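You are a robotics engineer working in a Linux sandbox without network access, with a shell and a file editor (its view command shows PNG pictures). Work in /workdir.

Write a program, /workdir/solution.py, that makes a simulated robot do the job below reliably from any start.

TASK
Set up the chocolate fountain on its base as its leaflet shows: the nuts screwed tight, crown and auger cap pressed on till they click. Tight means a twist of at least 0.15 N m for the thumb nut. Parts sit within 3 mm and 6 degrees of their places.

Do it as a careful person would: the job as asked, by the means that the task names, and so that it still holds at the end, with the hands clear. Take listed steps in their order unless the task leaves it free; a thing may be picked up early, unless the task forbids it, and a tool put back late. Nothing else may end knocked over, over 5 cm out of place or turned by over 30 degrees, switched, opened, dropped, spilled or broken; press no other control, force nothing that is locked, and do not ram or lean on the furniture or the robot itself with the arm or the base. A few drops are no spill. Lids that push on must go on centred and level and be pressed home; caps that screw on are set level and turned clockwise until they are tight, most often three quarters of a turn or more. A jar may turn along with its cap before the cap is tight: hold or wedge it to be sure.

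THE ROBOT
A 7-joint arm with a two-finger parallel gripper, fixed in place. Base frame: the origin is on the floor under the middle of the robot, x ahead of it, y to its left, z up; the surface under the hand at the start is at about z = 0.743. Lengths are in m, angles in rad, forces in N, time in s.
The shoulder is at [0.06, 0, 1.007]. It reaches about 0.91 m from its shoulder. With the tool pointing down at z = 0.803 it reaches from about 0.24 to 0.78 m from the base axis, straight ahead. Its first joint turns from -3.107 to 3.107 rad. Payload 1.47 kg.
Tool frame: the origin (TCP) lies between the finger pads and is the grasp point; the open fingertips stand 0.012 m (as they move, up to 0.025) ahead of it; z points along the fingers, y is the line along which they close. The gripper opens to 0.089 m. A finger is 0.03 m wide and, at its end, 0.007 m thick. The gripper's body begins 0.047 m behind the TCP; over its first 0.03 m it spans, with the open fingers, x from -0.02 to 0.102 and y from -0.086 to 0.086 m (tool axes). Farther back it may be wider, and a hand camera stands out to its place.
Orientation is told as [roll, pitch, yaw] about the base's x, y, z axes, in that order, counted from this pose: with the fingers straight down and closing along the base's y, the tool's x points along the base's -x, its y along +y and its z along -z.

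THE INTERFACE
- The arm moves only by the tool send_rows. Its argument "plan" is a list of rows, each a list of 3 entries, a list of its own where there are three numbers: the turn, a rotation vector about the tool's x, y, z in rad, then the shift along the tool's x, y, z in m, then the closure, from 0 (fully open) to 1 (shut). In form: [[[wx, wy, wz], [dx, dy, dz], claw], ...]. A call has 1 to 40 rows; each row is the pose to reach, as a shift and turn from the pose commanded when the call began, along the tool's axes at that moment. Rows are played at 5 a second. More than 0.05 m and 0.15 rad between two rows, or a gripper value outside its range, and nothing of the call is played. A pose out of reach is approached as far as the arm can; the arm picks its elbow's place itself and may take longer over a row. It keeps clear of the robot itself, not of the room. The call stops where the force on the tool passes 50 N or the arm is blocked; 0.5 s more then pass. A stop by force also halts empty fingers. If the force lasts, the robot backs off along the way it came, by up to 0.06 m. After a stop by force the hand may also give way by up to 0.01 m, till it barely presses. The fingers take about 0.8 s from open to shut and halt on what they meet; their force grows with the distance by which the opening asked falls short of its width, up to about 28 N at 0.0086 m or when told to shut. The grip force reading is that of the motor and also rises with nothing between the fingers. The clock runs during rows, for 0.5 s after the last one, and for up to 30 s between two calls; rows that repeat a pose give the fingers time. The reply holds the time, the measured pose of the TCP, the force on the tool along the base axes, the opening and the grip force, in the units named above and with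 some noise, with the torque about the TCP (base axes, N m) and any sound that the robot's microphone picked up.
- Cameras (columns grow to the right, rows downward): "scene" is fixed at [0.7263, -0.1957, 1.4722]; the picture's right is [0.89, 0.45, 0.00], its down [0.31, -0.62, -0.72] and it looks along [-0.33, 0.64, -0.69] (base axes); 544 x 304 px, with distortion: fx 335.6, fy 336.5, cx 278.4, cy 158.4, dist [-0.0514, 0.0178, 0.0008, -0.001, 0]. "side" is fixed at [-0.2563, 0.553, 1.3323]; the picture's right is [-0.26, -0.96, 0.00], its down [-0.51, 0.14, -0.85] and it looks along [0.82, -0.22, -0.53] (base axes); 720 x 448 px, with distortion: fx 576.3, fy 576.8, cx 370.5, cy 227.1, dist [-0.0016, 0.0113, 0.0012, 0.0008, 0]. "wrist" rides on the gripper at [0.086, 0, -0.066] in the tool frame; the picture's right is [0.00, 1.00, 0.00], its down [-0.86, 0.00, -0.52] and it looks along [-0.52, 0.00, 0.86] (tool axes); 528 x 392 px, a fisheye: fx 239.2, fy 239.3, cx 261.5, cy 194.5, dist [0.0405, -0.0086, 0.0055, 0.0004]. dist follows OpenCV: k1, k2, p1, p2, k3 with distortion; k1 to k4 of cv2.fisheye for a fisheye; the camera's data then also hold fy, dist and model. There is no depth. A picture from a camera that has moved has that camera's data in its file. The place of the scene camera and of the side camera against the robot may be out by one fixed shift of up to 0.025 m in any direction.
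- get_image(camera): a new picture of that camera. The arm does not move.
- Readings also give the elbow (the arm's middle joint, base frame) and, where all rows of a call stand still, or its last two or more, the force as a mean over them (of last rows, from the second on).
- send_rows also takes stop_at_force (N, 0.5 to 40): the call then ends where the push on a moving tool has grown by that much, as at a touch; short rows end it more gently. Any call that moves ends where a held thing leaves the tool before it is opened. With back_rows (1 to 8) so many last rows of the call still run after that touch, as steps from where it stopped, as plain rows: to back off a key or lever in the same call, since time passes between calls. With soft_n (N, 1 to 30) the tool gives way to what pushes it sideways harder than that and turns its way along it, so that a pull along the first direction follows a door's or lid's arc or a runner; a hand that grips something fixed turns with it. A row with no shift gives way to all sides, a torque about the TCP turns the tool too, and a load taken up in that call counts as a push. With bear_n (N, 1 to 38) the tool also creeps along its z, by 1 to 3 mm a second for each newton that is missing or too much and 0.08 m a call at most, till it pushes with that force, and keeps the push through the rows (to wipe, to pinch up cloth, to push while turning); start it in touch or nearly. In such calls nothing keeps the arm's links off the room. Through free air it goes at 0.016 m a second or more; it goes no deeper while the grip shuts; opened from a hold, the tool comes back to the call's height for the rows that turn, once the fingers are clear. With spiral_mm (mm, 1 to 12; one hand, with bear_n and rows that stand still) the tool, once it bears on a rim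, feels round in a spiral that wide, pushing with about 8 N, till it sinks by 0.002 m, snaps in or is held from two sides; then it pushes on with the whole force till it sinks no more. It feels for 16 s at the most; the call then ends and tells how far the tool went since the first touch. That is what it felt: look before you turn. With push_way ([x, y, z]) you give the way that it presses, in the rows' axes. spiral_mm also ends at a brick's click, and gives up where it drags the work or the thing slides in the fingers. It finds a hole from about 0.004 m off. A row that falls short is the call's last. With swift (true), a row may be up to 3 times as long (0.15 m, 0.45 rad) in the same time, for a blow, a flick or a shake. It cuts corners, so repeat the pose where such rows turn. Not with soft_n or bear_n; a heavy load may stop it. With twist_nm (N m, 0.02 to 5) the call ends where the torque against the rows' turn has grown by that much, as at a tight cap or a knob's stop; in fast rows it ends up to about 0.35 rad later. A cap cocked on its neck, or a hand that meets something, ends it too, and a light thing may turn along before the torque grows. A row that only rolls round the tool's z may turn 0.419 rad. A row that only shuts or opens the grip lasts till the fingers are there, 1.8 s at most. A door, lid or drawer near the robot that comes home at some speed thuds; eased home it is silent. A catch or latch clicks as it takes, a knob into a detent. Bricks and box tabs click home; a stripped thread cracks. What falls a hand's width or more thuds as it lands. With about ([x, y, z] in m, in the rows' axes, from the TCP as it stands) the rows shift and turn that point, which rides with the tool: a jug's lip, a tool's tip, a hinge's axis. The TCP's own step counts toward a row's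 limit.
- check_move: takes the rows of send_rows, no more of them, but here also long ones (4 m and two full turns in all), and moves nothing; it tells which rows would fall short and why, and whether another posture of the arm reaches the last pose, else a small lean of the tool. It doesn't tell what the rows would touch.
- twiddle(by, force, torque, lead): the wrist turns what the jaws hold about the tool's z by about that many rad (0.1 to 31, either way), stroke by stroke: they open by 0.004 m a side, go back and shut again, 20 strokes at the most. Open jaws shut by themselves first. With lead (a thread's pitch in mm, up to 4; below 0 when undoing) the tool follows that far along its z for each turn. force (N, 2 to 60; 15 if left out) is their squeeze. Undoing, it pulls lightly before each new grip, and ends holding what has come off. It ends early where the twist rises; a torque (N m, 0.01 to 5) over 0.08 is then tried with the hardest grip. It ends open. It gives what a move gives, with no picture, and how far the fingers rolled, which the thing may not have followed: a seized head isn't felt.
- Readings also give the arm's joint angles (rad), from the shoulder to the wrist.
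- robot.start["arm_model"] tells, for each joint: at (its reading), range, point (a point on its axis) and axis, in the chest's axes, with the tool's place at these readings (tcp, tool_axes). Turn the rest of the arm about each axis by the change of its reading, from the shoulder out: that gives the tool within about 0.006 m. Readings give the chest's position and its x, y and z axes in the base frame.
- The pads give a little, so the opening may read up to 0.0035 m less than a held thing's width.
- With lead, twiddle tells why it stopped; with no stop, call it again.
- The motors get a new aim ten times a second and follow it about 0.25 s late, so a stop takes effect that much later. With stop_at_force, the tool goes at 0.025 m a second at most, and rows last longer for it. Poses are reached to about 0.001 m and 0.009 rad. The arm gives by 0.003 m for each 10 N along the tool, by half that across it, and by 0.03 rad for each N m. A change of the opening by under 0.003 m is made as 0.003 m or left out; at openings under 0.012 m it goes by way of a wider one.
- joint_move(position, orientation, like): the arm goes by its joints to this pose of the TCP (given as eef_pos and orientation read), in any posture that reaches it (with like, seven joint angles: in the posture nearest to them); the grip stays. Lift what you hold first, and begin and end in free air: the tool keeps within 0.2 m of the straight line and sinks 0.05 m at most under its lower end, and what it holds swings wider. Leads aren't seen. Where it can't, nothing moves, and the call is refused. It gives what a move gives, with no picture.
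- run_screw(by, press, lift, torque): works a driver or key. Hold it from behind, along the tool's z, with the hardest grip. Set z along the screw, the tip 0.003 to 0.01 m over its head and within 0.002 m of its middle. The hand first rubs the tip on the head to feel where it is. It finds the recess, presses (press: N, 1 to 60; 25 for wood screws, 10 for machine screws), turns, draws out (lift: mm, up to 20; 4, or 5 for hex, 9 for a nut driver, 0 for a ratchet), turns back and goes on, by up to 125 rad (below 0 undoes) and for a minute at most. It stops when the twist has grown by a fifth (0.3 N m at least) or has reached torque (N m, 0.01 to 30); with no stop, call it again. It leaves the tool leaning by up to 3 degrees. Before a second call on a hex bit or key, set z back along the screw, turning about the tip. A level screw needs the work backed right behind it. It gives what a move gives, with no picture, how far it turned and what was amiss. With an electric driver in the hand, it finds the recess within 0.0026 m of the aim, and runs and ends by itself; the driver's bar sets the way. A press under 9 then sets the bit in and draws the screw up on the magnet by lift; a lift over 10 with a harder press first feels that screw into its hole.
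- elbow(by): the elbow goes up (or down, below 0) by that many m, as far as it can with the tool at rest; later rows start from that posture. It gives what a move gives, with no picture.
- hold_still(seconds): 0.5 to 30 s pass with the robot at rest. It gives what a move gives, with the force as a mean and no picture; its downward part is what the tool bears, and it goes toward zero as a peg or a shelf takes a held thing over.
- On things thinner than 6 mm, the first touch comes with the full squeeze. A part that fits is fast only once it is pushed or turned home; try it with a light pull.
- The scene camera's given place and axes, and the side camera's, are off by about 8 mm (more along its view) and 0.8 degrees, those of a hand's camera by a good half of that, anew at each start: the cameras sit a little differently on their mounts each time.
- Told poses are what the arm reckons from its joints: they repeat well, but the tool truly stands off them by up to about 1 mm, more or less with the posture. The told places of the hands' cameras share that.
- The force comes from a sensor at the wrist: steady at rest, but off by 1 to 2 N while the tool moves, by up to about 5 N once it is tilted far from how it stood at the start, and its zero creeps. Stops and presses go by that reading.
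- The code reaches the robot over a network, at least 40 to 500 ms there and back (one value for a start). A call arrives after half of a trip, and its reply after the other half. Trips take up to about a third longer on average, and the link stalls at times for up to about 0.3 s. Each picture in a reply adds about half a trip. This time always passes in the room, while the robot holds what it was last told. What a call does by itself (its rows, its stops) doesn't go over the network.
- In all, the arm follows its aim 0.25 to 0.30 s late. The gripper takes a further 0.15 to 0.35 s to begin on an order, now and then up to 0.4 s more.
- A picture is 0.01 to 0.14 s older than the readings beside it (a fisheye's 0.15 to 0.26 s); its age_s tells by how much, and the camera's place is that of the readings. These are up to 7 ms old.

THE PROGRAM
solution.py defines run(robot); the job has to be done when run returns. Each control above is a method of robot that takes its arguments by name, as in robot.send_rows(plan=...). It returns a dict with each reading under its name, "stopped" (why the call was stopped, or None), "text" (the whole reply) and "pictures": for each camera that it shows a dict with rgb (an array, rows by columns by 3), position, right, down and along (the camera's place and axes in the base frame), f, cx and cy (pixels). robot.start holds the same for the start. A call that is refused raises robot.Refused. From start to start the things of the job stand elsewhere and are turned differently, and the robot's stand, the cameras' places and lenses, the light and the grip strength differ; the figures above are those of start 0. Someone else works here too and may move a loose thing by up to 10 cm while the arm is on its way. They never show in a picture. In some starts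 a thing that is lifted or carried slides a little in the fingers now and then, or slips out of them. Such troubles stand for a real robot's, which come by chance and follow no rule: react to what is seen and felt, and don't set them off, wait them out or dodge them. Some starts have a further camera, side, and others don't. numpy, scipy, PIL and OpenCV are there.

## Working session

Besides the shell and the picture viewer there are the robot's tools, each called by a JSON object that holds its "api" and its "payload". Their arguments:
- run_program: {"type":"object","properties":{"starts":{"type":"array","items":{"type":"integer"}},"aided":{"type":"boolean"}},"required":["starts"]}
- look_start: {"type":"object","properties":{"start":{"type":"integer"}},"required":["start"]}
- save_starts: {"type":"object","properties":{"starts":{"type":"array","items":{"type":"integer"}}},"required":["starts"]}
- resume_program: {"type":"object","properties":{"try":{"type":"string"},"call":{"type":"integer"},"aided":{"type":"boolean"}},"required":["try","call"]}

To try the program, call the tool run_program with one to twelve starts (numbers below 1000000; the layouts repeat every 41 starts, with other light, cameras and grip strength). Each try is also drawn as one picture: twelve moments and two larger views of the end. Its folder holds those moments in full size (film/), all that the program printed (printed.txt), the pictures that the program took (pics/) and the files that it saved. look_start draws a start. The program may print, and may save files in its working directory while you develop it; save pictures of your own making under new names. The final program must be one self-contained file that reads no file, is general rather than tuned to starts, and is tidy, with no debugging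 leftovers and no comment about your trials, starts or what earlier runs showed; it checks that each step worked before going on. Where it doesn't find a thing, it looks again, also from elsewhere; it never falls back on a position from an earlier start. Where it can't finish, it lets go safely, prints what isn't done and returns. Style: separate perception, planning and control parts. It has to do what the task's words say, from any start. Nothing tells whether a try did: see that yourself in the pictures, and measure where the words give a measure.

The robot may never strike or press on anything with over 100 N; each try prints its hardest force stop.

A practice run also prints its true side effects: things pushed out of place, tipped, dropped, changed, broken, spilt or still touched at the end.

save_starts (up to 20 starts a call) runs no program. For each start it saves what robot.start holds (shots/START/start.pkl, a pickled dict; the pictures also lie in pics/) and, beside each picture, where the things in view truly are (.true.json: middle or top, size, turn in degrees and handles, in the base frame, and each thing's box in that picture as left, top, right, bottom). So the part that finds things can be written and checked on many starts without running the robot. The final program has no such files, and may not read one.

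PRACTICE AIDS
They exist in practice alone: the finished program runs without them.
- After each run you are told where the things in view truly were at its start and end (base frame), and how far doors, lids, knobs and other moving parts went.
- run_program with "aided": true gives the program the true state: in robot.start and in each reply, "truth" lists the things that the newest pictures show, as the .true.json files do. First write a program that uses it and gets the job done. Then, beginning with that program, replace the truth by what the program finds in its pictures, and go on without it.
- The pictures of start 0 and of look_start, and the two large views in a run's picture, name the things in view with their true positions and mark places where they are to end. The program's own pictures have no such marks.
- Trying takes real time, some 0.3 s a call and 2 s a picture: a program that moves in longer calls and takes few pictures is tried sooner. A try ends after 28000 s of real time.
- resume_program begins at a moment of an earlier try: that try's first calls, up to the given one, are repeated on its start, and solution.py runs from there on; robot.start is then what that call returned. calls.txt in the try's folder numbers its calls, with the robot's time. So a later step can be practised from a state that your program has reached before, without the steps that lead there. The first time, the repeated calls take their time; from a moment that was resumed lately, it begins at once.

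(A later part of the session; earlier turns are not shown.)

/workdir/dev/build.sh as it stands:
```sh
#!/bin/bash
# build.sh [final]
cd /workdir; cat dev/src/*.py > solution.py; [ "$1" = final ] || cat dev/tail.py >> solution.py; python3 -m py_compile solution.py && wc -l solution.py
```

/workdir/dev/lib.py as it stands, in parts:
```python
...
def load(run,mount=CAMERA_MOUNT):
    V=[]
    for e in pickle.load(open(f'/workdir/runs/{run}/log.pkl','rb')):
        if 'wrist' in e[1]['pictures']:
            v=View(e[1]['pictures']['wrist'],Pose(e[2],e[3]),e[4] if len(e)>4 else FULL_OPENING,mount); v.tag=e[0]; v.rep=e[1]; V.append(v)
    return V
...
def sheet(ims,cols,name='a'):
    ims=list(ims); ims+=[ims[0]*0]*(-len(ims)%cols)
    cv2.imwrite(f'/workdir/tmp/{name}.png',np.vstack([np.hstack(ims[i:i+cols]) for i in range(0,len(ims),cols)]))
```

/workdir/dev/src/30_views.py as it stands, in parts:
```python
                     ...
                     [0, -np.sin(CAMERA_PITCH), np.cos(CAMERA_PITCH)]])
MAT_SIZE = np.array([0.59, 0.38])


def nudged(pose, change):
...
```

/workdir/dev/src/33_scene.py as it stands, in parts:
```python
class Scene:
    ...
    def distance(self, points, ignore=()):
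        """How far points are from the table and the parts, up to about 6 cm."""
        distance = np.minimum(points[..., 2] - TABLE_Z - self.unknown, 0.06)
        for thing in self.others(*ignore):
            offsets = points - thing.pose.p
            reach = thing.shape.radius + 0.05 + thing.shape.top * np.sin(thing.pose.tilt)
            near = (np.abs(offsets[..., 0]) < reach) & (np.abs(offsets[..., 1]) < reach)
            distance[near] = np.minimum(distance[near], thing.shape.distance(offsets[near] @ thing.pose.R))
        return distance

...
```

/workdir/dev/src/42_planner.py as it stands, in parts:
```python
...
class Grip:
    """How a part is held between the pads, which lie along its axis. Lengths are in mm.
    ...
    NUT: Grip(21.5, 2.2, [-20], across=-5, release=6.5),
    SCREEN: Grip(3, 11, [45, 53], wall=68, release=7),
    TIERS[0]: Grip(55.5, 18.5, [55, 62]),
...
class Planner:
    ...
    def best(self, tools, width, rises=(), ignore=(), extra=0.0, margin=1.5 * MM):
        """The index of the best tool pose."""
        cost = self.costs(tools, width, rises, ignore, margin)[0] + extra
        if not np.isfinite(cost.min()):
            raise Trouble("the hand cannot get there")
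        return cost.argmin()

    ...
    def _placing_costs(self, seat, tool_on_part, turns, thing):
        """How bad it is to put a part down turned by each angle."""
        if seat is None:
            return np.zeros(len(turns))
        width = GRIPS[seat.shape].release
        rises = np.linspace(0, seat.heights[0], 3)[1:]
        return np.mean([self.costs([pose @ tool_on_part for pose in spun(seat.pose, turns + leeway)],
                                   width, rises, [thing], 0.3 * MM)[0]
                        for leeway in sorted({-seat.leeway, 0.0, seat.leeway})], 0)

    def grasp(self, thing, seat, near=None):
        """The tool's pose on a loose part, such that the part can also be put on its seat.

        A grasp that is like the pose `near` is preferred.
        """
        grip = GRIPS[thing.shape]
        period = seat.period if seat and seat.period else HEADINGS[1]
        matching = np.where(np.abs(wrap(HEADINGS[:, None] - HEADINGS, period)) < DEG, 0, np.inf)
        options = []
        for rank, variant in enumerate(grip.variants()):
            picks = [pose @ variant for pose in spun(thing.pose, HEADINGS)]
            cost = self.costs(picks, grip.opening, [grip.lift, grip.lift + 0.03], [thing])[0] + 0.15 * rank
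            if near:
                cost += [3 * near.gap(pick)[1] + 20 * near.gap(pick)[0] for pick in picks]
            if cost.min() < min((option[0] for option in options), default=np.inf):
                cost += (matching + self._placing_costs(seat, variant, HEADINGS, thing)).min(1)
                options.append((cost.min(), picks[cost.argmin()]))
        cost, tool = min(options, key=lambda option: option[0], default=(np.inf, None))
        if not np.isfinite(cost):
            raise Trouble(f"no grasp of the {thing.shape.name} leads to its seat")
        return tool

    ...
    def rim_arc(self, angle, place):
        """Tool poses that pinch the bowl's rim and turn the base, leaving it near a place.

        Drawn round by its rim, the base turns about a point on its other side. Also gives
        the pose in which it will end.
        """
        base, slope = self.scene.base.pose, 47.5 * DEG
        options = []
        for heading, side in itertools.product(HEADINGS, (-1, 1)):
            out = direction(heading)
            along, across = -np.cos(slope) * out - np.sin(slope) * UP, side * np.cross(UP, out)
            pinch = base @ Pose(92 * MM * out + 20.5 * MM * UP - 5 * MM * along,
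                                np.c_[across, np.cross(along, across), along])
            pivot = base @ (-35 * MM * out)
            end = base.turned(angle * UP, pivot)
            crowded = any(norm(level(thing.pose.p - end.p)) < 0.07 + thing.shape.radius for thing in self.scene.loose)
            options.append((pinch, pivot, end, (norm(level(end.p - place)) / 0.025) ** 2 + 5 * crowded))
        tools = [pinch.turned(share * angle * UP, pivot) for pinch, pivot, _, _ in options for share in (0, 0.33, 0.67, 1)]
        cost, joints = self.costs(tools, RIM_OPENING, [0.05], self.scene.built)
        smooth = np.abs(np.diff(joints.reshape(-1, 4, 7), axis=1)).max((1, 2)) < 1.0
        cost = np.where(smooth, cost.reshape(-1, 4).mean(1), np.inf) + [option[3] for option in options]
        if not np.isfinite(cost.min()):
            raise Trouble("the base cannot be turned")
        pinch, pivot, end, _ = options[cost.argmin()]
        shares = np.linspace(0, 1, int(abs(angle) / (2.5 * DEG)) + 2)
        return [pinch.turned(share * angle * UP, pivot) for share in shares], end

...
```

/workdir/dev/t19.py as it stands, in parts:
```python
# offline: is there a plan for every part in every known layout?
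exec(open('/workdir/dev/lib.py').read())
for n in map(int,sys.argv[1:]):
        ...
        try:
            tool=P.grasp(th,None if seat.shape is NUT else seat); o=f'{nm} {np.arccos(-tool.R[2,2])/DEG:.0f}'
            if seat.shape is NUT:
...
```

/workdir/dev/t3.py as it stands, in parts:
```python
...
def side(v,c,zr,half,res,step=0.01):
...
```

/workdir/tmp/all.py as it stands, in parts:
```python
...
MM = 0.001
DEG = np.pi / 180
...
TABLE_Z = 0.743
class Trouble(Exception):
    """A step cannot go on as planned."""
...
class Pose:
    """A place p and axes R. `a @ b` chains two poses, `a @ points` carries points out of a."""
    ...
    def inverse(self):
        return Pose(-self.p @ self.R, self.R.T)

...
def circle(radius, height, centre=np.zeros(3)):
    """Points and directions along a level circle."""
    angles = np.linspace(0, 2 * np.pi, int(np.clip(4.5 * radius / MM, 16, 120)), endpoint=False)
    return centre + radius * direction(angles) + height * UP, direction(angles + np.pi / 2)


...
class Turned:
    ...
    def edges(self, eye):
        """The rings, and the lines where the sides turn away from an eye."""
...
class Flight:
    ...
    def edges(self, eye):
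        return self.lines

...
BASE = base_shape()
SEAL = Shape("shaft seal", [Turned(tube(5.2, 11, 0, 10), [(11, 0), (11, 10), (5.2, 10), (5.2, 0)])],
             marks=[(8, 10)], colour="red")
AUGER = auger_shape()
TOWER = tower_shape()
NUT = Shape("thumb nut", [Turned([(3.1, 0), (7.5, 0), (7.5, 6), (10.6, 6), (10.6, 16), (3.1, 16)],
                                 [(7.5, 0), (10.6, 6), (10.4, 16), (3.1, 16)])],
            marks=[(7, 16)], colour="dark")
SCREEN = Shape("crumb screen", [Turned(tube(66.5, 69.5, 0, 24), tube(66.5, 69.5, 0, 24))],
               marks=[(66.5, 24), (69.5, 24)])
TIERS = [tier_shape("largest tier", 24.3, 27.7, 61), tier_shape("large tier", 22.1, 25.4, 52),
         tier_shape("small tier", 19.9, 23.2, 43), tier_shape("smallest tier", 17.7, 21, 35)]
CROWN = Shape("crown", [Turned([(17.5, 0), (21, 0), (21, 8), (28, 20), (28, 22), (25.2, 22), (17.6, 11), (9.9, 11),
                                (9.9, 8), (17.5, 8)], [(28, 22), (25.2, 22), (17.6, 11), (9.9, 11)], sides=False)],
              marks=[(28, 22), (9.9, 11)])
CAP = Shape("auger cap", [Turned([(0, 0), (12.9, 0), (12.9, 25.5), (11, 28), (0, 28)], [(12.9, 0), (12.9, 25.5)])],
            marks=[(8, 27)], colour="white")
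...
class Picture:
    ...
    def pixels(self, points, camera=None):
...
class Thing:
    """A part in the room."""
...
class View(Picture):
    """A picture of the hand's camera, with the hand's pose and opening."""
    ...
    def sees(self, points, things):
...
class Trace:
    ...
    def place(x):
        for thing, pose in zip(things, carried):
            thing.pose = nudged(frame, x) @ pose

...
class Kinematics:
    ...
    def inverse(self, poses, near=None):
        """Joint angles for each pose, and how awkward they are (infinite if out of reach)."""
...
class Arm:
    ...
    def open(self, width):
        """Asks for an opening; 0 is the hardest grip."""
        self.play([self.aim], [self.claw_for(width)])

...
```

```bash
cd /workdir; python3 - <<'EOF'
p='/workdir/dev/src/33_scene.py'; s=open(p).read()
s=s.replace("""        distance = np.minimum(points[..., 2] - TABLE_Z - self.unknown, 0.06)
""","""        local = self.mat.inverse() @ points
        on_mat = (np.abs(local[..., :2]) < MAT_SIZE / 2 - 0.03).all(-1)
        distance = np.minimum(local[..., 2] - self.unknown + MAT_THICKNESS * ~on_mat, 0.06)
""")
open(p,'w').write(s)
p='/workdir/dev/src/30_views.py'; s=open(p).read()
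s=s.replace("MAT_SIZE = np.array([0.59, 0.38])\n","MAT_SIZE = np.array([0.59, 0.38])\nMAT_THICKNESS = 6 * MM\n")
open(p,'w').write(s)
p='/workdir/dev/src/42_planner.py'; s=open(p).read()
s=s.replace("Grip(3, 11, [45, 53]","Grip(3, 12.5, [45, 53]").replace("width, rises, [thing], 0.3 * MM)","width, rises, [thing], -0.5 * MM)")
s=s.replace('''        """Tool poses that pinch the bowl's rim and turn the base, leaving it near a place.

        Drawn round by its rim, the base turns about a point on its other side. Also gives
        the pose in which it will end.
        """''','''        """Tool poses that pinch the bowl's rim and turn the base, leaving it near a place.

        Drawn round by its rim, the base turns about a point on its other side. The turn is
        cut short if need be. Also gives the pose in which the base will end.
        """''')
s=s.replace("""        if not np.isfinite(cost.min()):
            raise Trouble("the base cannot be turned")
""","""        if cost.min() > 8 and abs(angle) > 25 * DEG:
            return self.rim_arc(0.6 * angle, place)
        if not np.isfinite(cost.min()):
            raise Trouble("the base cannot be turned")
""")
open(p,'w').write(s)
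EOF
sed -i 's/o+=f. turn{angle\/DEG:.0f} az/o+=f'"'"' turn{angle\/DEG:.0f}\/{wrap(end.yaw-b.pose.yaw)\/DEG:.0f} az/; s/np.arccos(-tool.R\[2,2\])/np.arccos(min(1,-tool.R[2,2]))/' dev/t19.py; python3 dev/t19.py $(seq 0 29) 2>&1 | sed 's/no grasp of the//; s/leads to its seat//; s/thumb 20/n/g; s/ | /|/g'
```

```text
0 5s shaft 0 p0|auger 15|tower 31|n s0 turn-70/-42 az-100|n s104|n s104|crumb 45|large 62|large 55|small 45|small 35|crown 25 p5|auger 25 p5
1 4s shaft 12 p0|auger 15|tower 31|n s0 turn70/42 az98|n s100|n s96|crumb 45|large 62|large 55|small 45|small 35|crown 25 p5|auger 25 p10
2 4s shaft 0 p0|auger 15|tower 15|n s104|n s80|n s8 turn-30/-30 az-88|crumb 45|large 62|large 55|small 45|small 35|crown 25 p0|auger 25 p0
3 4s shaft 12 p0|auger 15|tower 31|n s104|n s84|n s104|crumb 45|large 62|large 55|small 45|small 35|crown 25 p0|auger 25 p0
4 3s shaft 0 p0|auger 15|tower 31|n s104|n s92|n s104|crumb 45|large 62|large 55|small 45|small 35|crown 25 p0|auger 25 p0
5 4s shaft 12 p0|auger 15|tower 31|n s0 turn50/50 az86|n s104|n s104|crumb 45|large 62|large 55|small 45|small 35|crown 25 p0|auger 25 p0
6 4s shaft 0 p0|auger 15|tower 31|n s0 turn70/42 az96|n s104|n s104|crumb 45|large 62|large 55|small 45|small 35|crown 25 p5|auger 25 p5
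7 3s shaft 12 p0|auger 15|tower 31|n s104|n s92|n s104|crumb 45|large 62|large 55|small 45|small 35|crown 25 p0|auger 25 p0
8 3s shaft 12 p0|auger 15|tower 31|n s104|n s88|n s104|crumb 45|large 62|large 55|small 45|small 35|crown 25 p0|auger 25 p0
9 3s shaft 12 p0|auger 15|tower 31|n s104|n s84|n s104|crumb 45|large 55|large 55|small 45|small 35|crown 25 p0|auger 25 p0
10 4s shaft 0 p0|auger 15|tower 31|n s0 turn70/42 az105|n s92|n s76|crumb 45|large 62|large 55|small 45|small 35|crown 25 p10|auger 25 p10
11 4s shaft 0 p0|auger 15|tower 31|n s0 turn70/42 az98|n s88|n s68|crumb 45|large 55|large 55|small 45|small 35|crown 25 p10|auger 25 p10
12 4s shaft 0 p0|auger 15|tower 31|n s0 turn70/42 az100|n s100|n s96|crumb 45|large 62|large 55|small 45|small 35|crown 25 p5|auger 25 p5
13 4s shaft 0 p0|auger 15|tower 31|n s32 turn10/10 az77|n s104|n s104|crumb 45|large 62|large 55|small 45|small 35|crown 25 p0|auger 25 p0
14 4s shaft 0 p0|auger 15|tower 31|n s0 turn-70/-42 az-99|n s104|n s104|crumb 45|large 62|large 55|small 45|small 35|crown 25 p5|auger 25 p5
/workdir/dev/t19.py:26: RuntimeWarning: invalid value encountered in arccos
  if seat.shape in (SEAL,CROWN,CAP): o+=f' p{np.arccos(-P.fingertips_over(seat.pose.p+.025*UP,.01).R[2,2])/DEG:.0f}'
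15 4s shaft 12 pnan|auger 15|tower 31|n s0 turn50/50 az88|n s100|n s104|crumb 45|large 62|large 55|small 45|small 35|crown 0 pnan|auger 25 pnan
16 4s shaft 0 p0|auger 15|tower 31|n s0 turn70/42 az96|n s92|n s76|crumb 45|large 55|large 55|small 45|small 35|crown 25 p10|auger 25 p10
17 5s shaft 12 p0|auger 15|tower 31|n s0 turn70/42 az100|n s100|n s96|crumb 45|large 62|large 55|small 45|small 35|crown 25 p5|auger 25 p5
18 4s shaft 12 p0|auger 15|tower 31|n s24 turn20/20 az83|n s96|n s104|crumb 45|large 62|large 55|small 45|small 35|crown 0 p0|auger 25 p0
19 4s shaft 0 p0|auger 15|tower 31|n s8 turn30/30 az83|n s84|n s104|crumb 45|large 62|large 55|small 45|small 35|crown 25 p0|auger 25 p0
20 4s shaft 12 p0|auger 15|tower 31|n s104|n s96|n s104|crumb 45|large 62|large 55|small 45|small 35|crown 25 p0|auger 25 p0
21 4s shaft 12 p0|auger 15|tower 31|n s104|n s104|n s64|crumb 45|large 62|large 55|small 45|small 35|crown 10 p0|auger 25 p0
22 5s shaft 0 p0|auger 15|tower 31|n s20 turn20/20 az83|n s96|n s104|crumb 45|large 62|large 55|small 45|small 35|crown 25 p0|auger 25 p0
23 5s shaft 0 pnan|auger 15|tower 31|n s0 turn70/42 az96|n s104|n s104|crumb 45|large 62|large 55|small 45|small 35|crown 25 p5|auger 25 p5
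24 5s shaft 0 p0|auger 15|tower 31|n s0 turn70/42 az100|n s100|n s96|crumb 45|large 62|large 55|small 45|small 35|crown 25 p5|auger 25 p5
25 5s shaft 0 p0|auger 15|tower 31|n s0 turn50/50 az89|n s100|n s104|crumb 45|large 62|large 55|small 45|small 35|crown 25 p0|auger 25 p0
26 4s shaft 0 p0|auger 15|tower 15|n s28 turn10/10 az82|n s100|n s104|crumb 45|large 62|large 55|small 45|small 35|crown 0 p0|auger 25 p0
27 4s shaft 12 p0|auger 15|tower 31|n s20 turn-20/-20 az-79|n s104|n s104|crumb 45|large 62|large 55|small 45|small 35|crown 25 p0|auger 25 p0
28 4s shaft 0 p0|auger 15|tower 31|n s104|n s92|n s104|crumb 45|large 62|large 55|small 45|small 35|crown 25 p0|auger 25 p0
29 5s shaft 0 p0|auger 15|tower 31|n s0 turn70/42 az100|n s100|n s96|crumb 45|large 62|large 55|small 45|small 35|crown 25 p5|auger 25 p5
```

```bash
cd /workdir; dev/build.sh
```

```text
1920 solution.py
```

{"api": "run_program", "payload": {"starts": [0,2,7,11], "aided": true}}

```text
start 0: the program ran to its end; ended at 84 s after 42 calls; force stops 0; side effects: none; picture: runs/023_start0/film.png
truly, at the start (base frame, m): fountain base middle [0.536, 0.45, 0.791], turned -47.0 degrees; shaft seal middle [0.325, 0.567, 0.748], turned 16.0 degrees; fountain auger middle [0.38, 0.497, 0.824], turned -45.0 degrees; fountain tower middle [0.427, 0.649, 0.822], turned 94.0 degrees; crumb screen middle [0.258, 0.471, 0.755], turned -44.0 degrees; largest tier middle [0.712, 0.314, 0.756], turned -47.0 degrees; large tier middle [0.508, 0.165, 0.756], turned -120.0 degrees; small tier middle [0.584, 0.27, 0.756], turned -42.0 degrees; smallest tier middle [0.435, 0.287, 0.756], turned -23.0 degrees; thumb nut middle [0.369, 0.546, 0.751], turned 115.0 degrees; thumb nut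 middle [0.644, 0.378, 0.751], turned 31.0 degrees; thumb nut middle [0.383, 0.225, 0.75], turned 119.0 degrees; fountain crown middle [0.369, 0.379, 0.754], turned 96.0 degrees; auger cap middle [0.316, 0.31, 0.757], turned -53.0 degrees; lantern cell middle [0.649, 0.058, 0.774], turned -45.0 degrees; lantern cell middle [0.697, 0.106, 0.774], turned -45.0 degrees
truly, at the end (base frame, m): fountain base middle [0.536, 0.45, 0.791], turned -47.0 degrees; shaft seal middle [0.325, 0.567, 0.748], turned 16.0 degrees; fountain auger middle [0.38, 0.497, 0.824], turned -45.0 degrees; fountain tower middle [0.427, 0.649, 0.822], turned 94.0 degrees; crumb screen middle [0.258, 0.471, 0.755], turned -44.0 degrees; largest tier middle [0.712, 0.314, 0.756], turned -47.0 degrees; large tier middle [0.508, 0.165, 0.756], turned -120.0 degrees; small tier middle [0.584, 0.27, 0.756], turned -42.0 degrees; smallest tier middle [0.435, 0.287, 0.756], turned -23.0 degrees; thumb nut middle [0.369, 0.546, 0.751], turned 115.0 degrees; thumb nut middle [0.644, 0.378, 0.751], turned 31.0 degrees; thumb nut middle [0.383, 0.225, 0.75], turned 119.0 degrees; fountain crown middle [0.369, 0.379, 0.754], turned 96.0 degrees; auger cap middle [0.316, 0.31, 0.757], turned -53.0 degrees; chocolate fountain leaflet middle [0.748, 0.631, 0.873], turned -45.0 degrees
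Stopped: no grasp of the shaft seal leads to its seat. Not done: shaft seal, auger, tower, thumb nut, thumb nut, thumb nut, crumb screen, largest tier, large tier, small tier, smallest tier, crown, auger cap.
time 83.8 calls 42 views 7

start 2: the program ran to its end; ended at 94 s after 55 calls; force stops 0; side effects: none; picture: runs/023_start2/film.png
truly, at the start (base frame, m): fountain base middle [0.506, 0.427, 0.791], turned 46.0 degrees; shaft seal middle [0.415, 0.52, 0.748], turned -90.0 degrees; fountain auger middle [0.309, 0.426, 0.824], turned -45.0 degrees; fountain tower middle [0.27, 0.51, 0.822], turned -48.0 degrees; crumb screen middle [0.174, 0.41, 0.755], turned -44.0 degrees; largest tier middle [0.666, 0.278, 0.756], turned 93.0 degrees; large tier middle [0.494, 0.043, 0.756], turned 110.0 degrees; small tier middle [0.484, 0.222, 0.756], turned -49.0 degrees; smallest tier middle [0.367, 0.254, 0.756], turned 146.0 degrees; thumb nut middle [0.259, 0.24, 0.751], turned 70.0 degrees; thumb nut middle [0.346, 0.165, 0.751], turned -60.0 degrees; thumb nut middle [0.223, 0.299, 0.751], turned 19.0 degrees; fountain crown middle [0.297, 0.347, 0.754], turned -116.0 degrees; auger cap middle [0.569, 0.147, 0.757], turned 108.0 degrees
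truly, at the end (base frame, m): fountain base middle [0.506, 0.427, 0.791], turned 46.0 degrees; shaft seal middle [0.389, 0.545, 0.748], turned -90.0 degrees; fountain auger middle [0.309, 0.426, 0.824], turned -45.0 degrees; fountain tower middle [0.27, 0.51, 0.822], turned -48.0 degrees; crumb screen middle [0.174, 0.41, 0.755], turned -44.0 degrees; largest tier middle [0.666, 0.278, 0.756], turned 93.0 degrees; large tier middle [0.494, 0.043, 0.756], turned 110.0 degrees; small tier middle [0.484, 0.222, 0.756], turned -49.0 degrees; smallest tier middle [0.367, 0.254, 0.756], turned 146.0 degrees; thumb nut middle [0.259, 0.24, 0.751], turned 70.0 degrees; thumb nut middle [0.346, 0.165, 0.751], turned -60.0 degrees; thumb nut middle [0.223, 0.299, 0.751], turned 19.0 degrees; fountain crown middle [0.297, 0.347, 0.754], turned -116.0 degrees; auger cap middle [0.569, 0.147, 0.757], turned 108.0 degrees; chocolate fountain leaflet middle [0.696, 0.573, 0.873], turned -52.0 degrees
Stopped: the shaft seal is not seen between the fingers. Not done: shaft seal, auger, tower, thumb nut, thumb nut, thumb nut, crumb screen, largest tier, large tier, small tier, smallest tier, crown, auger cap.
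time 93.4 calls 55 views 9

start 7: the program ran to its end; ended at 310 s after 193 calls; force stops 0; side effects: cf tower is still touched; picture: runs/023_start7/film.png
truly, at the start (base frame, m): fountain base middle [0.55, -0.107, 0.791], turned -90.0 degrees; shaft seal middle [0.327, -0.094, 0.748], turned -83.0 degrees; fountain auger middle [0.47, 0.033, 0.824], turned -90.0 degrees; fountain tower middle [0.627, 0.07, 0.822], turned -101.0 degrees; crumb screen middle [0.354, 0.107, 0.755], turned -89.0 degrees; largest tier middle [0.638, -0.314, 0.756], turned -7.0 degrees; large tier middle [0.353, -0.343, 0.756], turned -90.0 degrees; small tier middle [0.488, -0.281, 0.756], turned -160.0 degrees; smallest tier middle [0.356, -0.191, 0.756], turned 10.0 degrees; thumb nut middle [0.427, -0.193, 0.751], turned 62.0 degrees; thumb nut middle [0.468, -0.367, 0.751], turned -59.0 degrees; thumb nut middle [0.462, 0.092, 0.751], turned -126.0 degrees; fountain crown middle [0.394, -0.082, 0.754], turned -83.0 degrees; auger cap middle [0.286, -0.258, 0.757], turned -96.0 degrees
truly, at the end (base frame, m): fountain base middle [0.55, -0.107, 0.791], turned -90.0 degrees; shaft seal middle [0.55, -0.107, 0.82], turned -73.0 degrees; fountain auger middle [0.55, -0.107, 0.906], turned 90.0 degrees; fountain tower middle [0.561, -0.108, 0.913], turned -97.0 degrees; crumb screen middle [0.354, 0.107, 0.755], turned -89.0 degrees; largest tier middle [0.638, -0.314, 0.756], turned -7.0 degrees; large tier middle [0.353, -0.343, 0.756], turned -90.0 degrees; small tier middle [0.488, -0.281, 0.756], turned -160.0 degrees; smallest tier middle [0.356, -0.191, 0.756], turned 10.0 degrees; thumb nut middle [0.427, -0.193, 0.751], turned 62.0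 degrees; thumb nut middle [0.468, -0.367, 0.751], turned -59.0 degrees; thumb nut middle [0.462, 0.092, 0.751], turned -126.0 degrees; fountain crown middle [0.394, -0.082, 0.754], turned -83.0 degrees; auger cap middle [0.286, -0.258, 0.757], turned -96.0 degrees; chocolate fountain leaflet middle [0.861, -0.112, 0.873], turned -90.0 degrees; lantern cell middle [0.418, -0.468, 0.774], turned -90.0 degrees
Stopped: the tower does not go down. Not done: tower, thumb nut, thumb nut, thumb nut, crumb screen, largest tier, large tier, small tier, smallest tier, crown, auger cap.
time 309.5 calls 193 views 24

start 11: the program ran to its end; ended at 311 s after 204 calls; force stops 0; side effects: cf nut is still touched; picture: runs/023_start11/film.png
truly, at the start (base frame, m): fountain base middle [0.677, 0.313, 0.791], turned -45.0 degrees; shaft seal middle [0.404, 0.471, 0.746], turned 102.0 degrees; fountain auger middle [0.521, 0.356, 0.824], turned -45.0 degrees; fountain tower middle [0.564, 0.508, 0.822], turned -112.0 degrees; crumb screen middle [0.401, 0.327, 0.755], turned -45.0 degrees; largest tier middle [0.845, 0.218, 0.756], turned 40.0 degrees; large tier middle [0.704, -0.027, 0.756], turned 50.0 degrees; small tier middle [0.746, 0.133, 0.756], turned -43.0 degrees; smallest tier middle [0.622, 0.159, 0.756], turned -49.0 degrees; thumb nut middle [0.561, 0.375, 0.751], turned 56.0 degrees; thumb nut middle [0.656, 0.074, 0.751], turned -161.0 degrees; thumb nut middle [0.611, 0.05, 0.751], turned -84.0 degrees; fountain crown middle [0.515, 0.206, 0.754], turned -58.0 degrees; auger cap middle [0.806, 0.076, 0.757], turned -21.0 degrees
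truly, at the end (base frame, m): fountain base middle [0.677, 0.313, 0.791], turned -45.0 degrees; shaft seal middle [0.677, 0.314, 0.82], turned 28.0 degrees; fountain auger middle [0.676, 0.314, 0.906], turned -46.0 degrees; fountain tower middle [0.68, 0.302, 0.894], turned -166.0 degrees; crumb screen middle [0.401, 0.327, 0.755], turned -45.0 degrees; largest tier middle [0.845, 0.218, 0.756], turned 40.0 degrees; large tier middle [0.704, -0.027, 0.756], turned 50.0 degrees; small tier middle [0.746, 0.133, 0.756], turned -43.0 degrees; smallest tier middle [0.622, 0.159, 0.756], turned -49.0 degrees; thumb nut middle [0.561, 0.375, 0.751], turned 56.0 degrees; thumb nut middle [0.656, 0.074, 0.751], turned -161.0 degrees; thumb nut middle [0.612, 0.05, 0.791], turned -85.0 degrees; fountain crown middle [0.515, 0.206, 0.754], turned -58.0 degrees; auger cap middle [0.806, 0.076, 0.757], turned -21.0 degrees; lantern cell middle [0.791, -0.083, 0.774], turned -45.0 degrees; lantern cell middle [0.839, -0.035, 0.774], turned -45.0 degrees
Stopped: there is no free way. Not done: thumb nut, thumb nut, thumb nut, crumb screen, largest tier, large tier, small tier, smallest tier, crown, auger cap.
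time 310.7 calls 204 views 26
```

```bash
cd /workdir; cat > dev/L <<'EOF'
#!/bin/bash
# L run [from to] : log without robot calls ; with from/to: all lines of those call numbers
f=$(ls -d /workdir/runs/$1* | head -1)/log.txt
if [ -z "$2" ]; then grep -vE '^ *[0-9]+ +[0-9.]+ +(\. |view|[<>] travel|< (bring|release|pick))' $f | cut -c1-${W:-200} | sed 's/  */ /g'
else awk -v a=$2 -v b=${3:-99999} '$1>=a && $1<=b' $f | cut -c1-${W:-200} | sed 's/  */ /g'; fi
EOF
chmod +x dev/L; W=260 dev/L 023_start7; dev/L 023_start0 | tail -5;  dev/L 023_start2 | tail -8; dev/L 023_start11 | tail -22
```

```text
 0 0.0 > survey [shaft seal auger tower thumb nut thumb nut thumb nut crumb screen largest tier large tier small tier smallest tier crown auger cap]
 31 44.4 < survey [<base [ 549.5 -106.3 814.2] t0.0 y-0.3 s0.55> <tower [615.3 73.4 742.4] t0.1 y108.8 s0.51> <crumb screen [353.7 107.4 742.5] t0.4 s0.55> <smallest tier [ 355.3 -190.2 742.6] t0.2 s0.66> <largest tier [ 637.8 -312.6 742.2] t0.9 s0.65
 31 44.4 > fit_seal shaft seal
 31 44.4 > pick <shaft seal [326.6 -93.6 743.1] t1.8 s0.82> seat[ 549.5 -106.3 814.2]
 37 74.0 = refit <shaft seal [326.6 -93.6 743.1] t1.8 s0.82> -> <shaft seal [327. -94.1 743.1] t1.0 s0.79> True
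 43 81.3 = refit <shaft seal [327. -94.1 743.1] t1.0 s0.79> -> <shaft seal [327.1 -94.2 743. ] t1.5 s0.79> True
 52 94.1 = fit_held <shaft seal [327.4 -94.9 782.6] t1.6 s0.79> -> <shaft seal [328.4 -96.4 780.1] t5.6 s0.58> 0.5771
 52 94.1 > bring seat[ 549.5 -106.3 814.2]
 56 101.3 > lower_to seat[ 549.5 -106.3 814.2] 0.0300
 56 101.3 < lower_to h 30.3 cpu0
 61 106.3 = fit_held <shaft seal [ 549.6 -106.9 843.9] t0.2 s0.58> -> <shaft seal [ 549.6 -106.9 843.9] t0.2 s0.56> 0.5561
 61 106.3 = fit_fountain <base [ 549.5 -106.3 814.2] t0.0 y-0.3 s0.55> -> <base [ 549.6 -106.3 814.6] t0.0 y-0.4 s0.55> 0.5825
 64 110.4 > lower_to seat[ 549.6 -106.3 814.6] -0.0020 0.0150 [0.0000]
 65 112.7 < lower_to h 10.8 cpu0
 65 112.7 > release
 67 115.9 > press [0.5496, -0.1063, 0.8356] 0.0125 38 
 83 143.6 < press True cpu0
 85 146.5 > sits <shaft seal [ 549.6 -106.4 825.4] t0.2 s0.56> seat[ 549.6 -106.3 814.6]
 87 147.6 = fit_fountain <base [ 549.6 -106.3 814.6] t0.0 y-0.4 s0.58> -> <base [ 549.6 -106.6 814.6] t0.0 y-0.2 s0.58> 0.5249
 87 147.6 = fit_seated <shaft seal [ 549.6 -106.4 825.4] t0.2 s0.56> -> <shaft seal [ 550.1 -106.3 814.4] t0.5 s0.73> 0.7270
 87 147.6 < sits True cpu0
 87 147.6 > sits <shaft seal [ 550.1 -106.3 814.4] t0.5 s0.73> seat[ 549.6 -106.6 814.6] 0.0020
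 89 149.2 = fit_fountain <base [ 549.6 -106.6 814.6] t0.0 y-0.2 s0.52> -> <base [ 549.6 -106.6 814.6] t0.0 y-0.1 s0.52> 0.5326
 89 149.2 = fit_seated <shaft seal [ 550.1 -106.3 814.4] t0.5 s0.73> -> <shaft seal [ 550. -106.2 814.5] t1.1 s0.74> 0.7380
 89 149.2 < sits True cpu0
 89 149.2 < fit_seal <shaft seal [ 549.6 -106.6 814.6] t0.0 s0.74> cpu2
 89 149.2 > fit_auger auger
 89 149.2 > pick <auger [469.8 33.4 742.8] t0.0 y-86.9 s0.48> seat[ 549.6 -106.6 824.6]
 95 162.6 = refit <auger [469.8 33.4 742.8] t0.0 y-86.9 s0.48> -> <auger [468.8 33.8 743.3] t0.1 y-88.2 s0.45> True
 101 170.2 = refit <auger [468.8 33.8 743.3] t0.1 y-88.2 s0.45> -> <auger [468.9 33.9 744. ] t0.1 y-88.5 s0.46> True
 107 180.0 = fit_held <auger [468.2 33.5 803.7] t0.3 y-88.5 s0.46> -> <auger [468.5 33.4 803.7] t0.2 y-88.5 s0.42> 0.4168
 107 180.0 > bring seat[ 549.6 -106.6 824.6]
 111 191.5 > lower_to seat[ 549.6 -106.6 824.6] 0.0200
 111 191.5 < lower_to h 20.0 cpu0
 116 196.4 = fit_held <auger [ 548.8 -105.8 844.2] t0.3 y89.6 s0.42> -> <auger [ 549. -105.5 844.2] t0.4 y89.5 s0.46> 0.4623
 116 196.4 = fit_fountain <base [ 549.6 -106.6 814.6] t0.0 y-0.1 s0.53> -> <base [ 549.9 -106.1 814.7] t0.0 y0.1 s0.53> 0.4282
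 119 200.5 > lower_to seat[ 549.9 -106.1 824.7] -0.0020 0.0050 [0.0, 0.5236, -0.5236, -0.2618, 0.2618]
 120 202.9 < lower_to h 1.3 cpu0
 120 202.9 > release
 122 205.6 > sits <auger [ 550.5 -106. 826. ] t0.2 y90.0 s0.46> seat[ 549.9 -106.1 824.7] 0.0020
 124 206.8 = fit_fountain <base [ 549.9 -106.1 814.7] t0.0 y0.1 s0.43> -> <base [ 549.8 -106.3 814.8] t0.0 y0.2 s0.43> 0.3386
 124 206.8 = fit_seated <auger [ 550.5 -106. 826. ] t0.2 y90.0 s0.46> -> <auger [ 550.1 -105.7 826. ] t0.2 y90.2 s0.49> 0.4859
 124 206.8 < sits True cpu0
 124 206.8 < fit_auger <auger [ 549.8 -106.3 824.8] t0.0 y90.2 s0.49> cpu2
 124 206.8 > fit_tower tower
 124 206.8 > pick <tower [615.3 73.4 742.4] t0.1 y108.8 s0.51> seat[ 549.8 -106.3 814.8]
 130 216.6 = refit <tower [615.3 73.4 742.4] t0.1 y108.8 s0.51> -> <tower [614.5 73.3 742.4] t0.2 y109.0 s0.49> True
 135 223.2 = refit <tower [614.5 73.3 742.4] t0.2 y109.0 s0.49> -> <tower [614.5 73.3 742.3] t0.2 y109.0 s0.50> True
 144 237.6 = fit_held <tower [614.5 73.6 782.7] t0.2 y109.0 s0.50> -> <tower [615.4 73.7 782.7] t0.2 y108.8 s0.45> 0.4518
 144 237.6 > bring seat[ 549.8 -106.3 814.8]
 148 246.7 > lower_to seat[ 549.8 -106.3 814.8] 0.1800
 148 246.7 < lower_to h 180.1 cpu0
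 153 251.8 = fit_held <tower [ 550.2 -105.6 994.7] t0.1 y120.3 s0.45> -> <tower [ 541.3 -131.3 995.6] t10.2 y119.5 s0.50> 0.4986
 153 251.8 = fit_fountain <base [ 549.8 -106.3 814.8] t0.0 y0.2 s0.34> -> <base [ 549.9 -106.5 814.9] t0.0 y0.2 s0.34> 0.4015
 157 256.2 = fit_held <tower [ 550.7 -105.9 994.7] t0.3 y120.1 s0.50> -> <tower [ 550.7 -106.1 994.9] t0.2 y119.8 s0.46> 0.4557
 157 256.2 = fit_fountain <base [ 549.9 -106.5 814.9] t0.0 y0.2 s0.40> -> <base [ 549.8 -106.7 814.9] t0.0 y-0.1 s0.40> 0.4774
 160 260.5 > lower_to seat[ 549.8 -106.7 814.9] 0.0250
 162 272.6 < lower_to h 24.8 cpu0
 167 277.6 = fit_held <tower [ 550.2 -105.8 840.6] t0.2 y119.8 s0.46> -> <tower [ 550.3 -105.6 840.7] t0.3 y119.0 s0.42> 0.4208
 167 277.6 = fit_fountain <base [ 549.8 -106.7 814.9] t0.0 y-0.1 s0.48> -> <base [ 549.2 -106.7 814.9] t0.0 y-0.2 s0.48> 0.4725
 172 282.9 = fit_held <tower [ 548.6 -107.1 839.7] t0.3 y119.8 s0.42> -> <tower [ 548.9 -107.1 839.8] t0.2 y119.8 s0.40> 0.4014
 172 282.9 = fit_fountain <base [ 549.2 -106.7 814.9] t0.0 y-0.2 s0.47> -> <base [ 549.5 -106.8 815. ] t0.0 y-0.3 s0.47> 0.4318
 173 284.6 > lower_to seat[ 549.5 -106.8 815. ] -0.0020 0.0040 [0.0000]
 193 309.5 TROUBLE lower_to the tower does not go down
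 193 309.5 TROUBLE fit_tower the tower does not go down
 36 56.8 > fit_seal shaft seal
 36 56.8 > pick <shaft seal [324.2 566.1 742. ] t2.5 s0.83> seat[536.2 449. 814.1]
 42 83.8 = refit <shaft seal [324.2 566.1 742. ] t2.5 s0.83> -> <shaft seal [325. 566. 741.8] t1.1 s0.86> True
 42 83.8 TROUBLE pick no grasp of the shaft seal leads to its seat
 42 83.8 TROUBLE fit_seal no grasp of the shaft seal leads to its seat
 34 45.9 < survey [<base [505.9 427.2 816. ] t0.0 y17.0 s0.44> <tower [261.6 503.3 745.1] t0.2 y42.1 s0.43> <crumb screen [174. 411. 743.5] t0.5 s0.50> <largest tier [666.7 279.6 744.6] t0.6 s0
 34 45.9 > fit_seal shaft seal
 34 45.9 > pick <shaft seal [415.3 521. 744.8] t1.6 s0.81> seat[505.9 427.2 816. ]
 40 74.4 = refit <shaft seal [415.3 521. 744.8] t1.6 s0.81> -> <shaft seal [414.7 521.1 744.5] t0.9 s0.81> True
 46 81.2 = refit <shaft seal [414.7 521.1 744.5] t0.9 s0.81> -> <shaft seal [414.8 521. 744.3] t1.1 s0.43> True
 55 93.4 = fit_held <shaft seal [414.9 520.6 784.5] t1.1 s0.43> -> <shaft seal [414.8 520.6 784.4] t1.0 s0.09> 0.0946
 55 93.4 TROUBLE pick the shaft seal is not seen between the fingers
 55 93.4 TROUBLE fit_seal the shaft seal is not seen between the fingers
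 165 247.6 = fit_fountain <base [677.5 313.8 815.7] t0.0 y44.6 s0.36> -> <base [677. 314.1 815.7] t0.0 y44.6 s0.36> 0.3495
 168 251.7 > lower_to seat[677. 314.1 815.7] 0.0250
 170 263.8 < lower_to h 24.6 cpu0
 175 268.6 = fit_held <tower [676.3 312.9 840.6] t0.4 y44.7 s0.49> -> <tower [676.5 312.6 840.7] t0.4 y44.9 s0.52> 0.5227
 175 268.6 = fit_fountain <base [677. 314.1 815.7] t0.0 y44.6 s0.35> -> <base [676.2 314. 815.7] t0.0 y44.1 s0.35> 0.5448
 178 272.7 > lower_to seat[676.2 314. 815.7] -0.0020 0.0040 [0.0000]
 179 275.6 < lower_to h -0.2 cpu0
 179 275.6 > release
 181 278.0 > sits <tower [677. 313.6 815.5] t0.2 y44.1 s0.52> seat[676.2 314. 815.7] 0.0020
 183 279.1 = fit_fountain <base [676.2 314. 815.7] t0.0 y44.1 s0.54> -> <base [676.1 314.1 815.8] t0.0 y44.8 s0.54> 0.4751
 183 279.1 = fit_seated <tower [677. 313.6 815.5] t0.2 y44.1 s0.52> -> <tower [676.8 314. 814.4] t0.4 y44.8 s0.42> 0.4190
 183 279.1 < sits True cpu0
 183 279.1 < fit_tower <tower [676.1 314.1 815.8] t0.0 y44.8 s0.42> cpu4
 183 279.1 > fit_nut thumb nut
 183 279.1 > pick <thumb nut [610.5 50.5 742.9] t2.2 s0.71> None
 189 291.2 = refit <thumb nut [610.5 50.5 742.9] t2.2 s0.71> -> <thumb nut [611. 50. 743.] t3.1 s0.57> True
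 195 298.2 = refit <thumb nut [611. 50. 743.] t3.1 s0.57> -> <thumb nut [611.1 50.3 742.7] t2.7 s0.58> True
 204 310.7 = fit_held <thumb nut [612.1 49.7 782.4] t2.8 s0.58> -> <thumb nut [612.3 49.8 782.7] t2.5 s0.64> 0.6360
 204 310.7 > bring seat[628.1 327.2 819.8]
 204 310.7 TROUBLE travel there is no free way
 204 310.7 TROUBLE bring there is no free way
 204 310.7 TROUBLE fit_nut there is no free way
```

```bash
cd /workdir; cat >> dev/lib.py <<'EOF'
ALL={s.name:s for s in [BASE,SEAL,AUGER,TOWER,NUT,SCREEN,CROWN,CAP]+TIERS}
def lv(run,k):
    d=pickle.load(open(glob.glob(f'/workdir/runs/{run}*/v{k:03d}.pkl')[0] if '_' not in run else f'/workdir/runs/{run}/v{k:03d}.pkl','rb'))
    data=dict(rgb=d['rgb'],f=d['focus'][0],fy=d['focus'][1],cx=d['centre'][0],cy=d['centre'][1],model='fisheye',dist=d['bend'],position=[0,0,0],right=[1,0,0],down=[0,1,0],along=[0,0,1])
    v=View(data,Pose(*d['tool']),d['width'],Pose(*d['mount'])); v.d=d; v.k=k; v.things=[]
    for name,p,R,role in d['things']: t=Thing(ALL[name],Pose(p,R)); t.role=role; v.things.append(t)
    v.built=[t for t in v.things if t.role=='built']; v.held=([t for t in v.things if t.role=='held'] or [None])[0]; v.loose=[t for t in v.things if t.role=='loose']
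    v.truth=d['truth'] or []; v.mat=Pose(*d['mat']); return v
def nviews(run): return len(glob.glob(f'/workdir/runs/{run}/v*.pkl'))
def full(v,things=None,scale=1.0,plain=False):
    things=v.things if things is None else things
    im=cv2.resize(v.rgb[...,::-1],None,fx=scale,fy=scale,interpolation=cv2.INTER_CUBIC)
    if things and not plain:
        P=np.concatenate([t.edges(v.camera.p)[0] for t in things]); uv=v.pixels(P[v.sees(P,v.things)])
        for u in uv: cv2.circle(im,tuple(int(a) for a in ((u+.5)*scale-.5)*16),10,(0,255,0),-1,cv2.LINE_AA,4)
    cv2.putText(im,f"v{v.k} c{v.d['call']}",(3,14),0,.45,(0,255,255)); return im
EOF
cat > dev/V <<'EOF'
#!/usr/bin/env python3
# V run cols scale [plain] [crop=x0,y0,x1,y1] k...   -> tmp/a.png
exec(open('/workdir/dev/lib.py').read())
a=sys.argv[1:]; run,cols,sc=a[0],int(a[1]),float(a[2]); a=a[3:]; plain='plain' in a; a=[x for x in a if x!='plain']; crop=None
if a[0].startswith('crop='): crop=[int(int(x)*sc) for x in a.pop(0)[5:].split(',')]
ims=[]
for k in a:
    r,k=k.split(':') if ':' in k else (run,k)
    v=lv(r,int(k)); im=full(v,scale=sc,plain=plain)
    if crop: im=im[crop[1]:crop[3],crop[0]:crop[2]].copy(); cv2.putText(im,f"v{v.k} c{v.d['call']}",(3,14),0,.45,(0,255,255))
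    ims.append(im)
sheet(ims,cols)
EOF
chmod +x dev/V; dev/L 023_start7 159 193 | grep -v '[<>]'; python3 - <<'EOF'
exec(open('/workdir/dev/lib.py').read())
for k in range(17,24):
    v=lv('023_start7',k); print(k,[(t['centre'],t['yaw'],t['tilt']) for t in v.truth if 'tower' in t['name']])
EOF
dev/V 023_start7 2 1.6 crop=100,40,430,330 19 20 22 23
```

```text
 159 259.2 . send 3 [ 549.3 -105.6 1162.5] F [ 0.9 0.7 -2. ] w 33.5 g 29 q [ 0.6 0.3 -0.8 1.3 -0.2 1.8 1.7]
 160 260.5 . send 3 [ 550.8 -105.8 1163.5] F [ 0.6 0.4 -2.2] w 33.5 g 28 q [ 0.6 0.3 -0.8 1.2 -0.2 1.8 1.7]
 161 269.1 . send 40 {'stop_at_force': 4.0} [ 550.6 -105.9 1043.8] F [ 0.5 0.4 -2.2] w 33.5 g 28 q [ 0.6 0.2 -0.8 1.7 -0.2 1.4 1.8]
 162 272.6 . send 14 {'stop_at_force': 4.0} [ 550.4 -106.1 1007.8] F [ 0.5 0.3 -2.4] w 33.5 g 28 q [ 0.7 0.2 -0.8 1.8 -0.2 1.3 1.8]
 163 273.9 . send 3 [ 550.3 -106.3 1008.2] F [ 0.7 0.4 -2.5] w 33.5 g 28 q [ 0.7 0.2 -0.8 1.8 -0.2 1.3 1.8]
 164 275.2 . send 3 [ 550.5 -104.9 1007.3] F [ 0.7 0.4 -2.3] w 33.5 g 28 q [ 0.7 0.2 -0.8 1.8 -0.2 1.3 1.8]
 165 276.4 . send 3 [ 550.5 -105.5 1008.7] F [ 1. 0.5 -2.4] w 33.5 g 28 q [ 0.7 0.2 -0.8 1.8 -0.2 1.3 1.8]
 166 277.6 . hold 0 [ 550.5 -105.4 1008.7] F [ 0.7 0.3 -2.5] w 33.5 g 28 q [ 0.7 0.2 -0.8 1.8 -0.2 1.3 1.8]
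 167 277.6 view 22
 168 279.2 . send 3 [ 549.2 -105.9 1007.9] F [ 0.8 0.5 -2.5] w 33.5 g 28 q [ 0.7 0.2 -0.8 1.8 -0.2 1.3 1.8]
 169 280.5 . send 3 [ 550.2 -105.8 1008. ] F [ 0.7 0.3 -2.6] w 33.5 g 28 q [ 0.7 0.2 -0.8 1.8 -0.2 1.3 1.8]
 170 281.8 . send 3 [ 549.4 -105.3 1007.7] F [ 0.8 0.5 -2.2] w 33.5 g 28 q [ 0.7 0.2 -0.8 1.8 -0.2 1.3 1.8]
 171 282.9 . hold 0 [ 549.4 -105.3 1007.7] F [ 0.8 0.7 -2.4] w 33.5 g 28 q [ 0.7 0.2 -0.8 1.8 -0.2 1.3 1.8]
 172 282.9 view 23
 173 284.6 . send 3 [ 550. -105.9 1007.9] F [ 0.8 0.7 -2.5] w 33.5 g 28 q [ 0.7 0.2 -0.8 1.8 -0.2 1.3 1.8]
 174 286.0 . send 11 {'stop_at_force': 4.0} [ 549.5 -106.3 1000.9] F [ 0.7 0.6 -2.4] w 33.5 g 28 q [ 0.7 0.2 -0.8 1.8 -0.2 1.3 1.8] stopped in row 4: the force on the tool changed by as much 
 175 287.1 . send 2 [ 550.4 -106.1 1004.1] F [ 0.8 0.6 -2.6] w 33.5 g 28 q [ 0.7 0.2 -0.8 1.8 -0.2 1.3 1.8]
 176 288.4 . send 3 [ 549.4 -104.7 1004.1] F [ 0.9 0.2 -2.9] w 33.5 g 28 q [ 0.7 0.2 -0.8 1.8 -0.2 1.3 1.8]
 177 289.6 . send 3 [ 549.5 -104.7 1003.7] F [ 0.7 0.4 -2.6] w 33.5 g 28 q [ 0.7 0.2 -0.8 1.8 -0.2 1.3 1.8]
 178 290.9 . send 3 [ 549.5 -104.4 1004.1] F [ 0.7 0.3 -2.4] w 33.5 g 28 q [ 0.7 0.2 -0.8 1.8 -0.2 1.3 1.8]
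 179 292.3 . send 10 {'stop_at_force': 4.0} [ 549.6 -104.5 1000.9] F [ 0.6 0.6 -2.8] w 33.5 g 28 q [ 0.7 0.2 -0.8 1.8 -0.2 1.3 1.8] stopped in row 4: the force on the tool changed by as much 
 180 293.3 . send 2 [ 549.6 -104.9 1003.7] F [ 0.8 0.1 -2.7] w 33.5 g 28 q [ 0.7 0.2 -0.8 1.8 -0.2 1.3 1.8]
 181 294.6 . send 3 [ 550.7 -106.5 1004.1] F [ 0.7 0.2 -2.6] w 33.5 g 28 q [ 0.7 0.2 -0.8 1.8 -0.2 1.3 1.8]
 182 295.9 . send 3 [ 550.5 -106.7 1003.6] F [ 0.6 0.5 -2.4] w 33.5 g 28 q [ 0.7 0.2 -0.8 1.8 -0.2 1.3 1.8]
 183 297.2 . send 10 {'stop_at_force': 4.0} [ 550.6 -106.8 1001. ] F [ 0.7 0.4 -2.6] w 33.5 g 28 q [ 0.7 0.2 -0.8 1.8 -0.2 1.3 1.8] stopped in row 3: the force on the tool changed by as much 
 184 298.2 . send 2 [ 550.5 -106.9 1003.6] F [ 0.6 0.4 -2.4] w 33.5 g 28 q [ 0.7 0.2 -0.8 1.8 -0.2 1.3 1.8]
 185 299.5 . send 3 [ 548.6 -106. 1003.9] F [ 1.3 0.9 -2.1] w 33.5 g 28 q [ 0.7 0.2 -0.8 1.8 -0.2 1.3 1.8]
 186 300.7 . send 3 [ 549.5 -106.9 1003.5] F [ 0.6 0.3 -2.4] w 33.5 g 28 q [ 0.7 0.2 -0.8 1.8 -0.2 1.3 1.8]
 187 302.0 . send 3 [ 548.7 -106.2 1003.8] F [ 0.9 0.2 -2.5] w 33.5 g 28 q [ 0.7 0.2 -0.8 1.8 -0.2 1.3 1.8]
 188 303.3 . send 10 {'stop_at_force': 4.0} [ 549.1 -106.2 1001.1] F [ 1.2 0.6 -2.6] w 33.5 g 28 q [ 0.7 0.2 -0.8 1.8 -0.2 1.3 1.8] stopped in row 3: the force on the tool changed by as much 
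 189 304.4 . send 2 [ 548.7 -105.8 1003.9] F [ 0.9 0.5 -2.7] w 33.5 g 28 q [ 0.7 0.2 -0.8 1.8 -0.2 1.3 1.8]
 190 305.6 . send 3 [ 550.7 -105.3 1004. ] F [ 0.3 0.5 -2.4] w 33.5 g 28 q [ 0.7 0.2 -0.8 1.8 -0.2 1.3 1.8]
 191 306.9 . send 3 [ 551.7 -105. 1003.7] F [ 0.7 0.6 -2.6] w 33.5 g 28 q [ 0.7 0.2 -0.8 1.8 -0.2 1.3 1.8]
 192 308.1 . send 3 [ 550.2 -104.8 1004. ] F [ 0.6 0.4 -2.7] w 33.5 g 27 q [ 0.7 0.2 -0.8 1.8 -0.2 1.3 1.8]
 193 309.5 . send 10 {'stop_at_force': 4.0} [ 550. -105. 1001.] F [ 0.9 0.5 -2.7] w 33.5 g 28 q [ 0.7 0.2 -0.8 1.8 -0.2 1.3 1.8] stopped in row 3: the force on the tool changed by as much as 
 193 309.5 TROUBLE lower_to the tower does not go down
 193 309.5 TROUBLE fit_tower the tower does not go down
17 [([0.627, 0.07, 0.822], -101.0, 0)]
18 [([0.627, 0.07, 0.822], -101.0, 0)]
19 [([0.627, 0.07, 0.862], -101.0, 0)]
20 [([0.557, -0.121, 1.074], -98.0, 10)]
21 [([0.562, -0.109, 1.075], -98.0, 0)]
22 [([0.562, -0.109, 0.921], -98.0, 0)]
23 [([0.56, -0.109, 0.919], -97.0, 0)]
```

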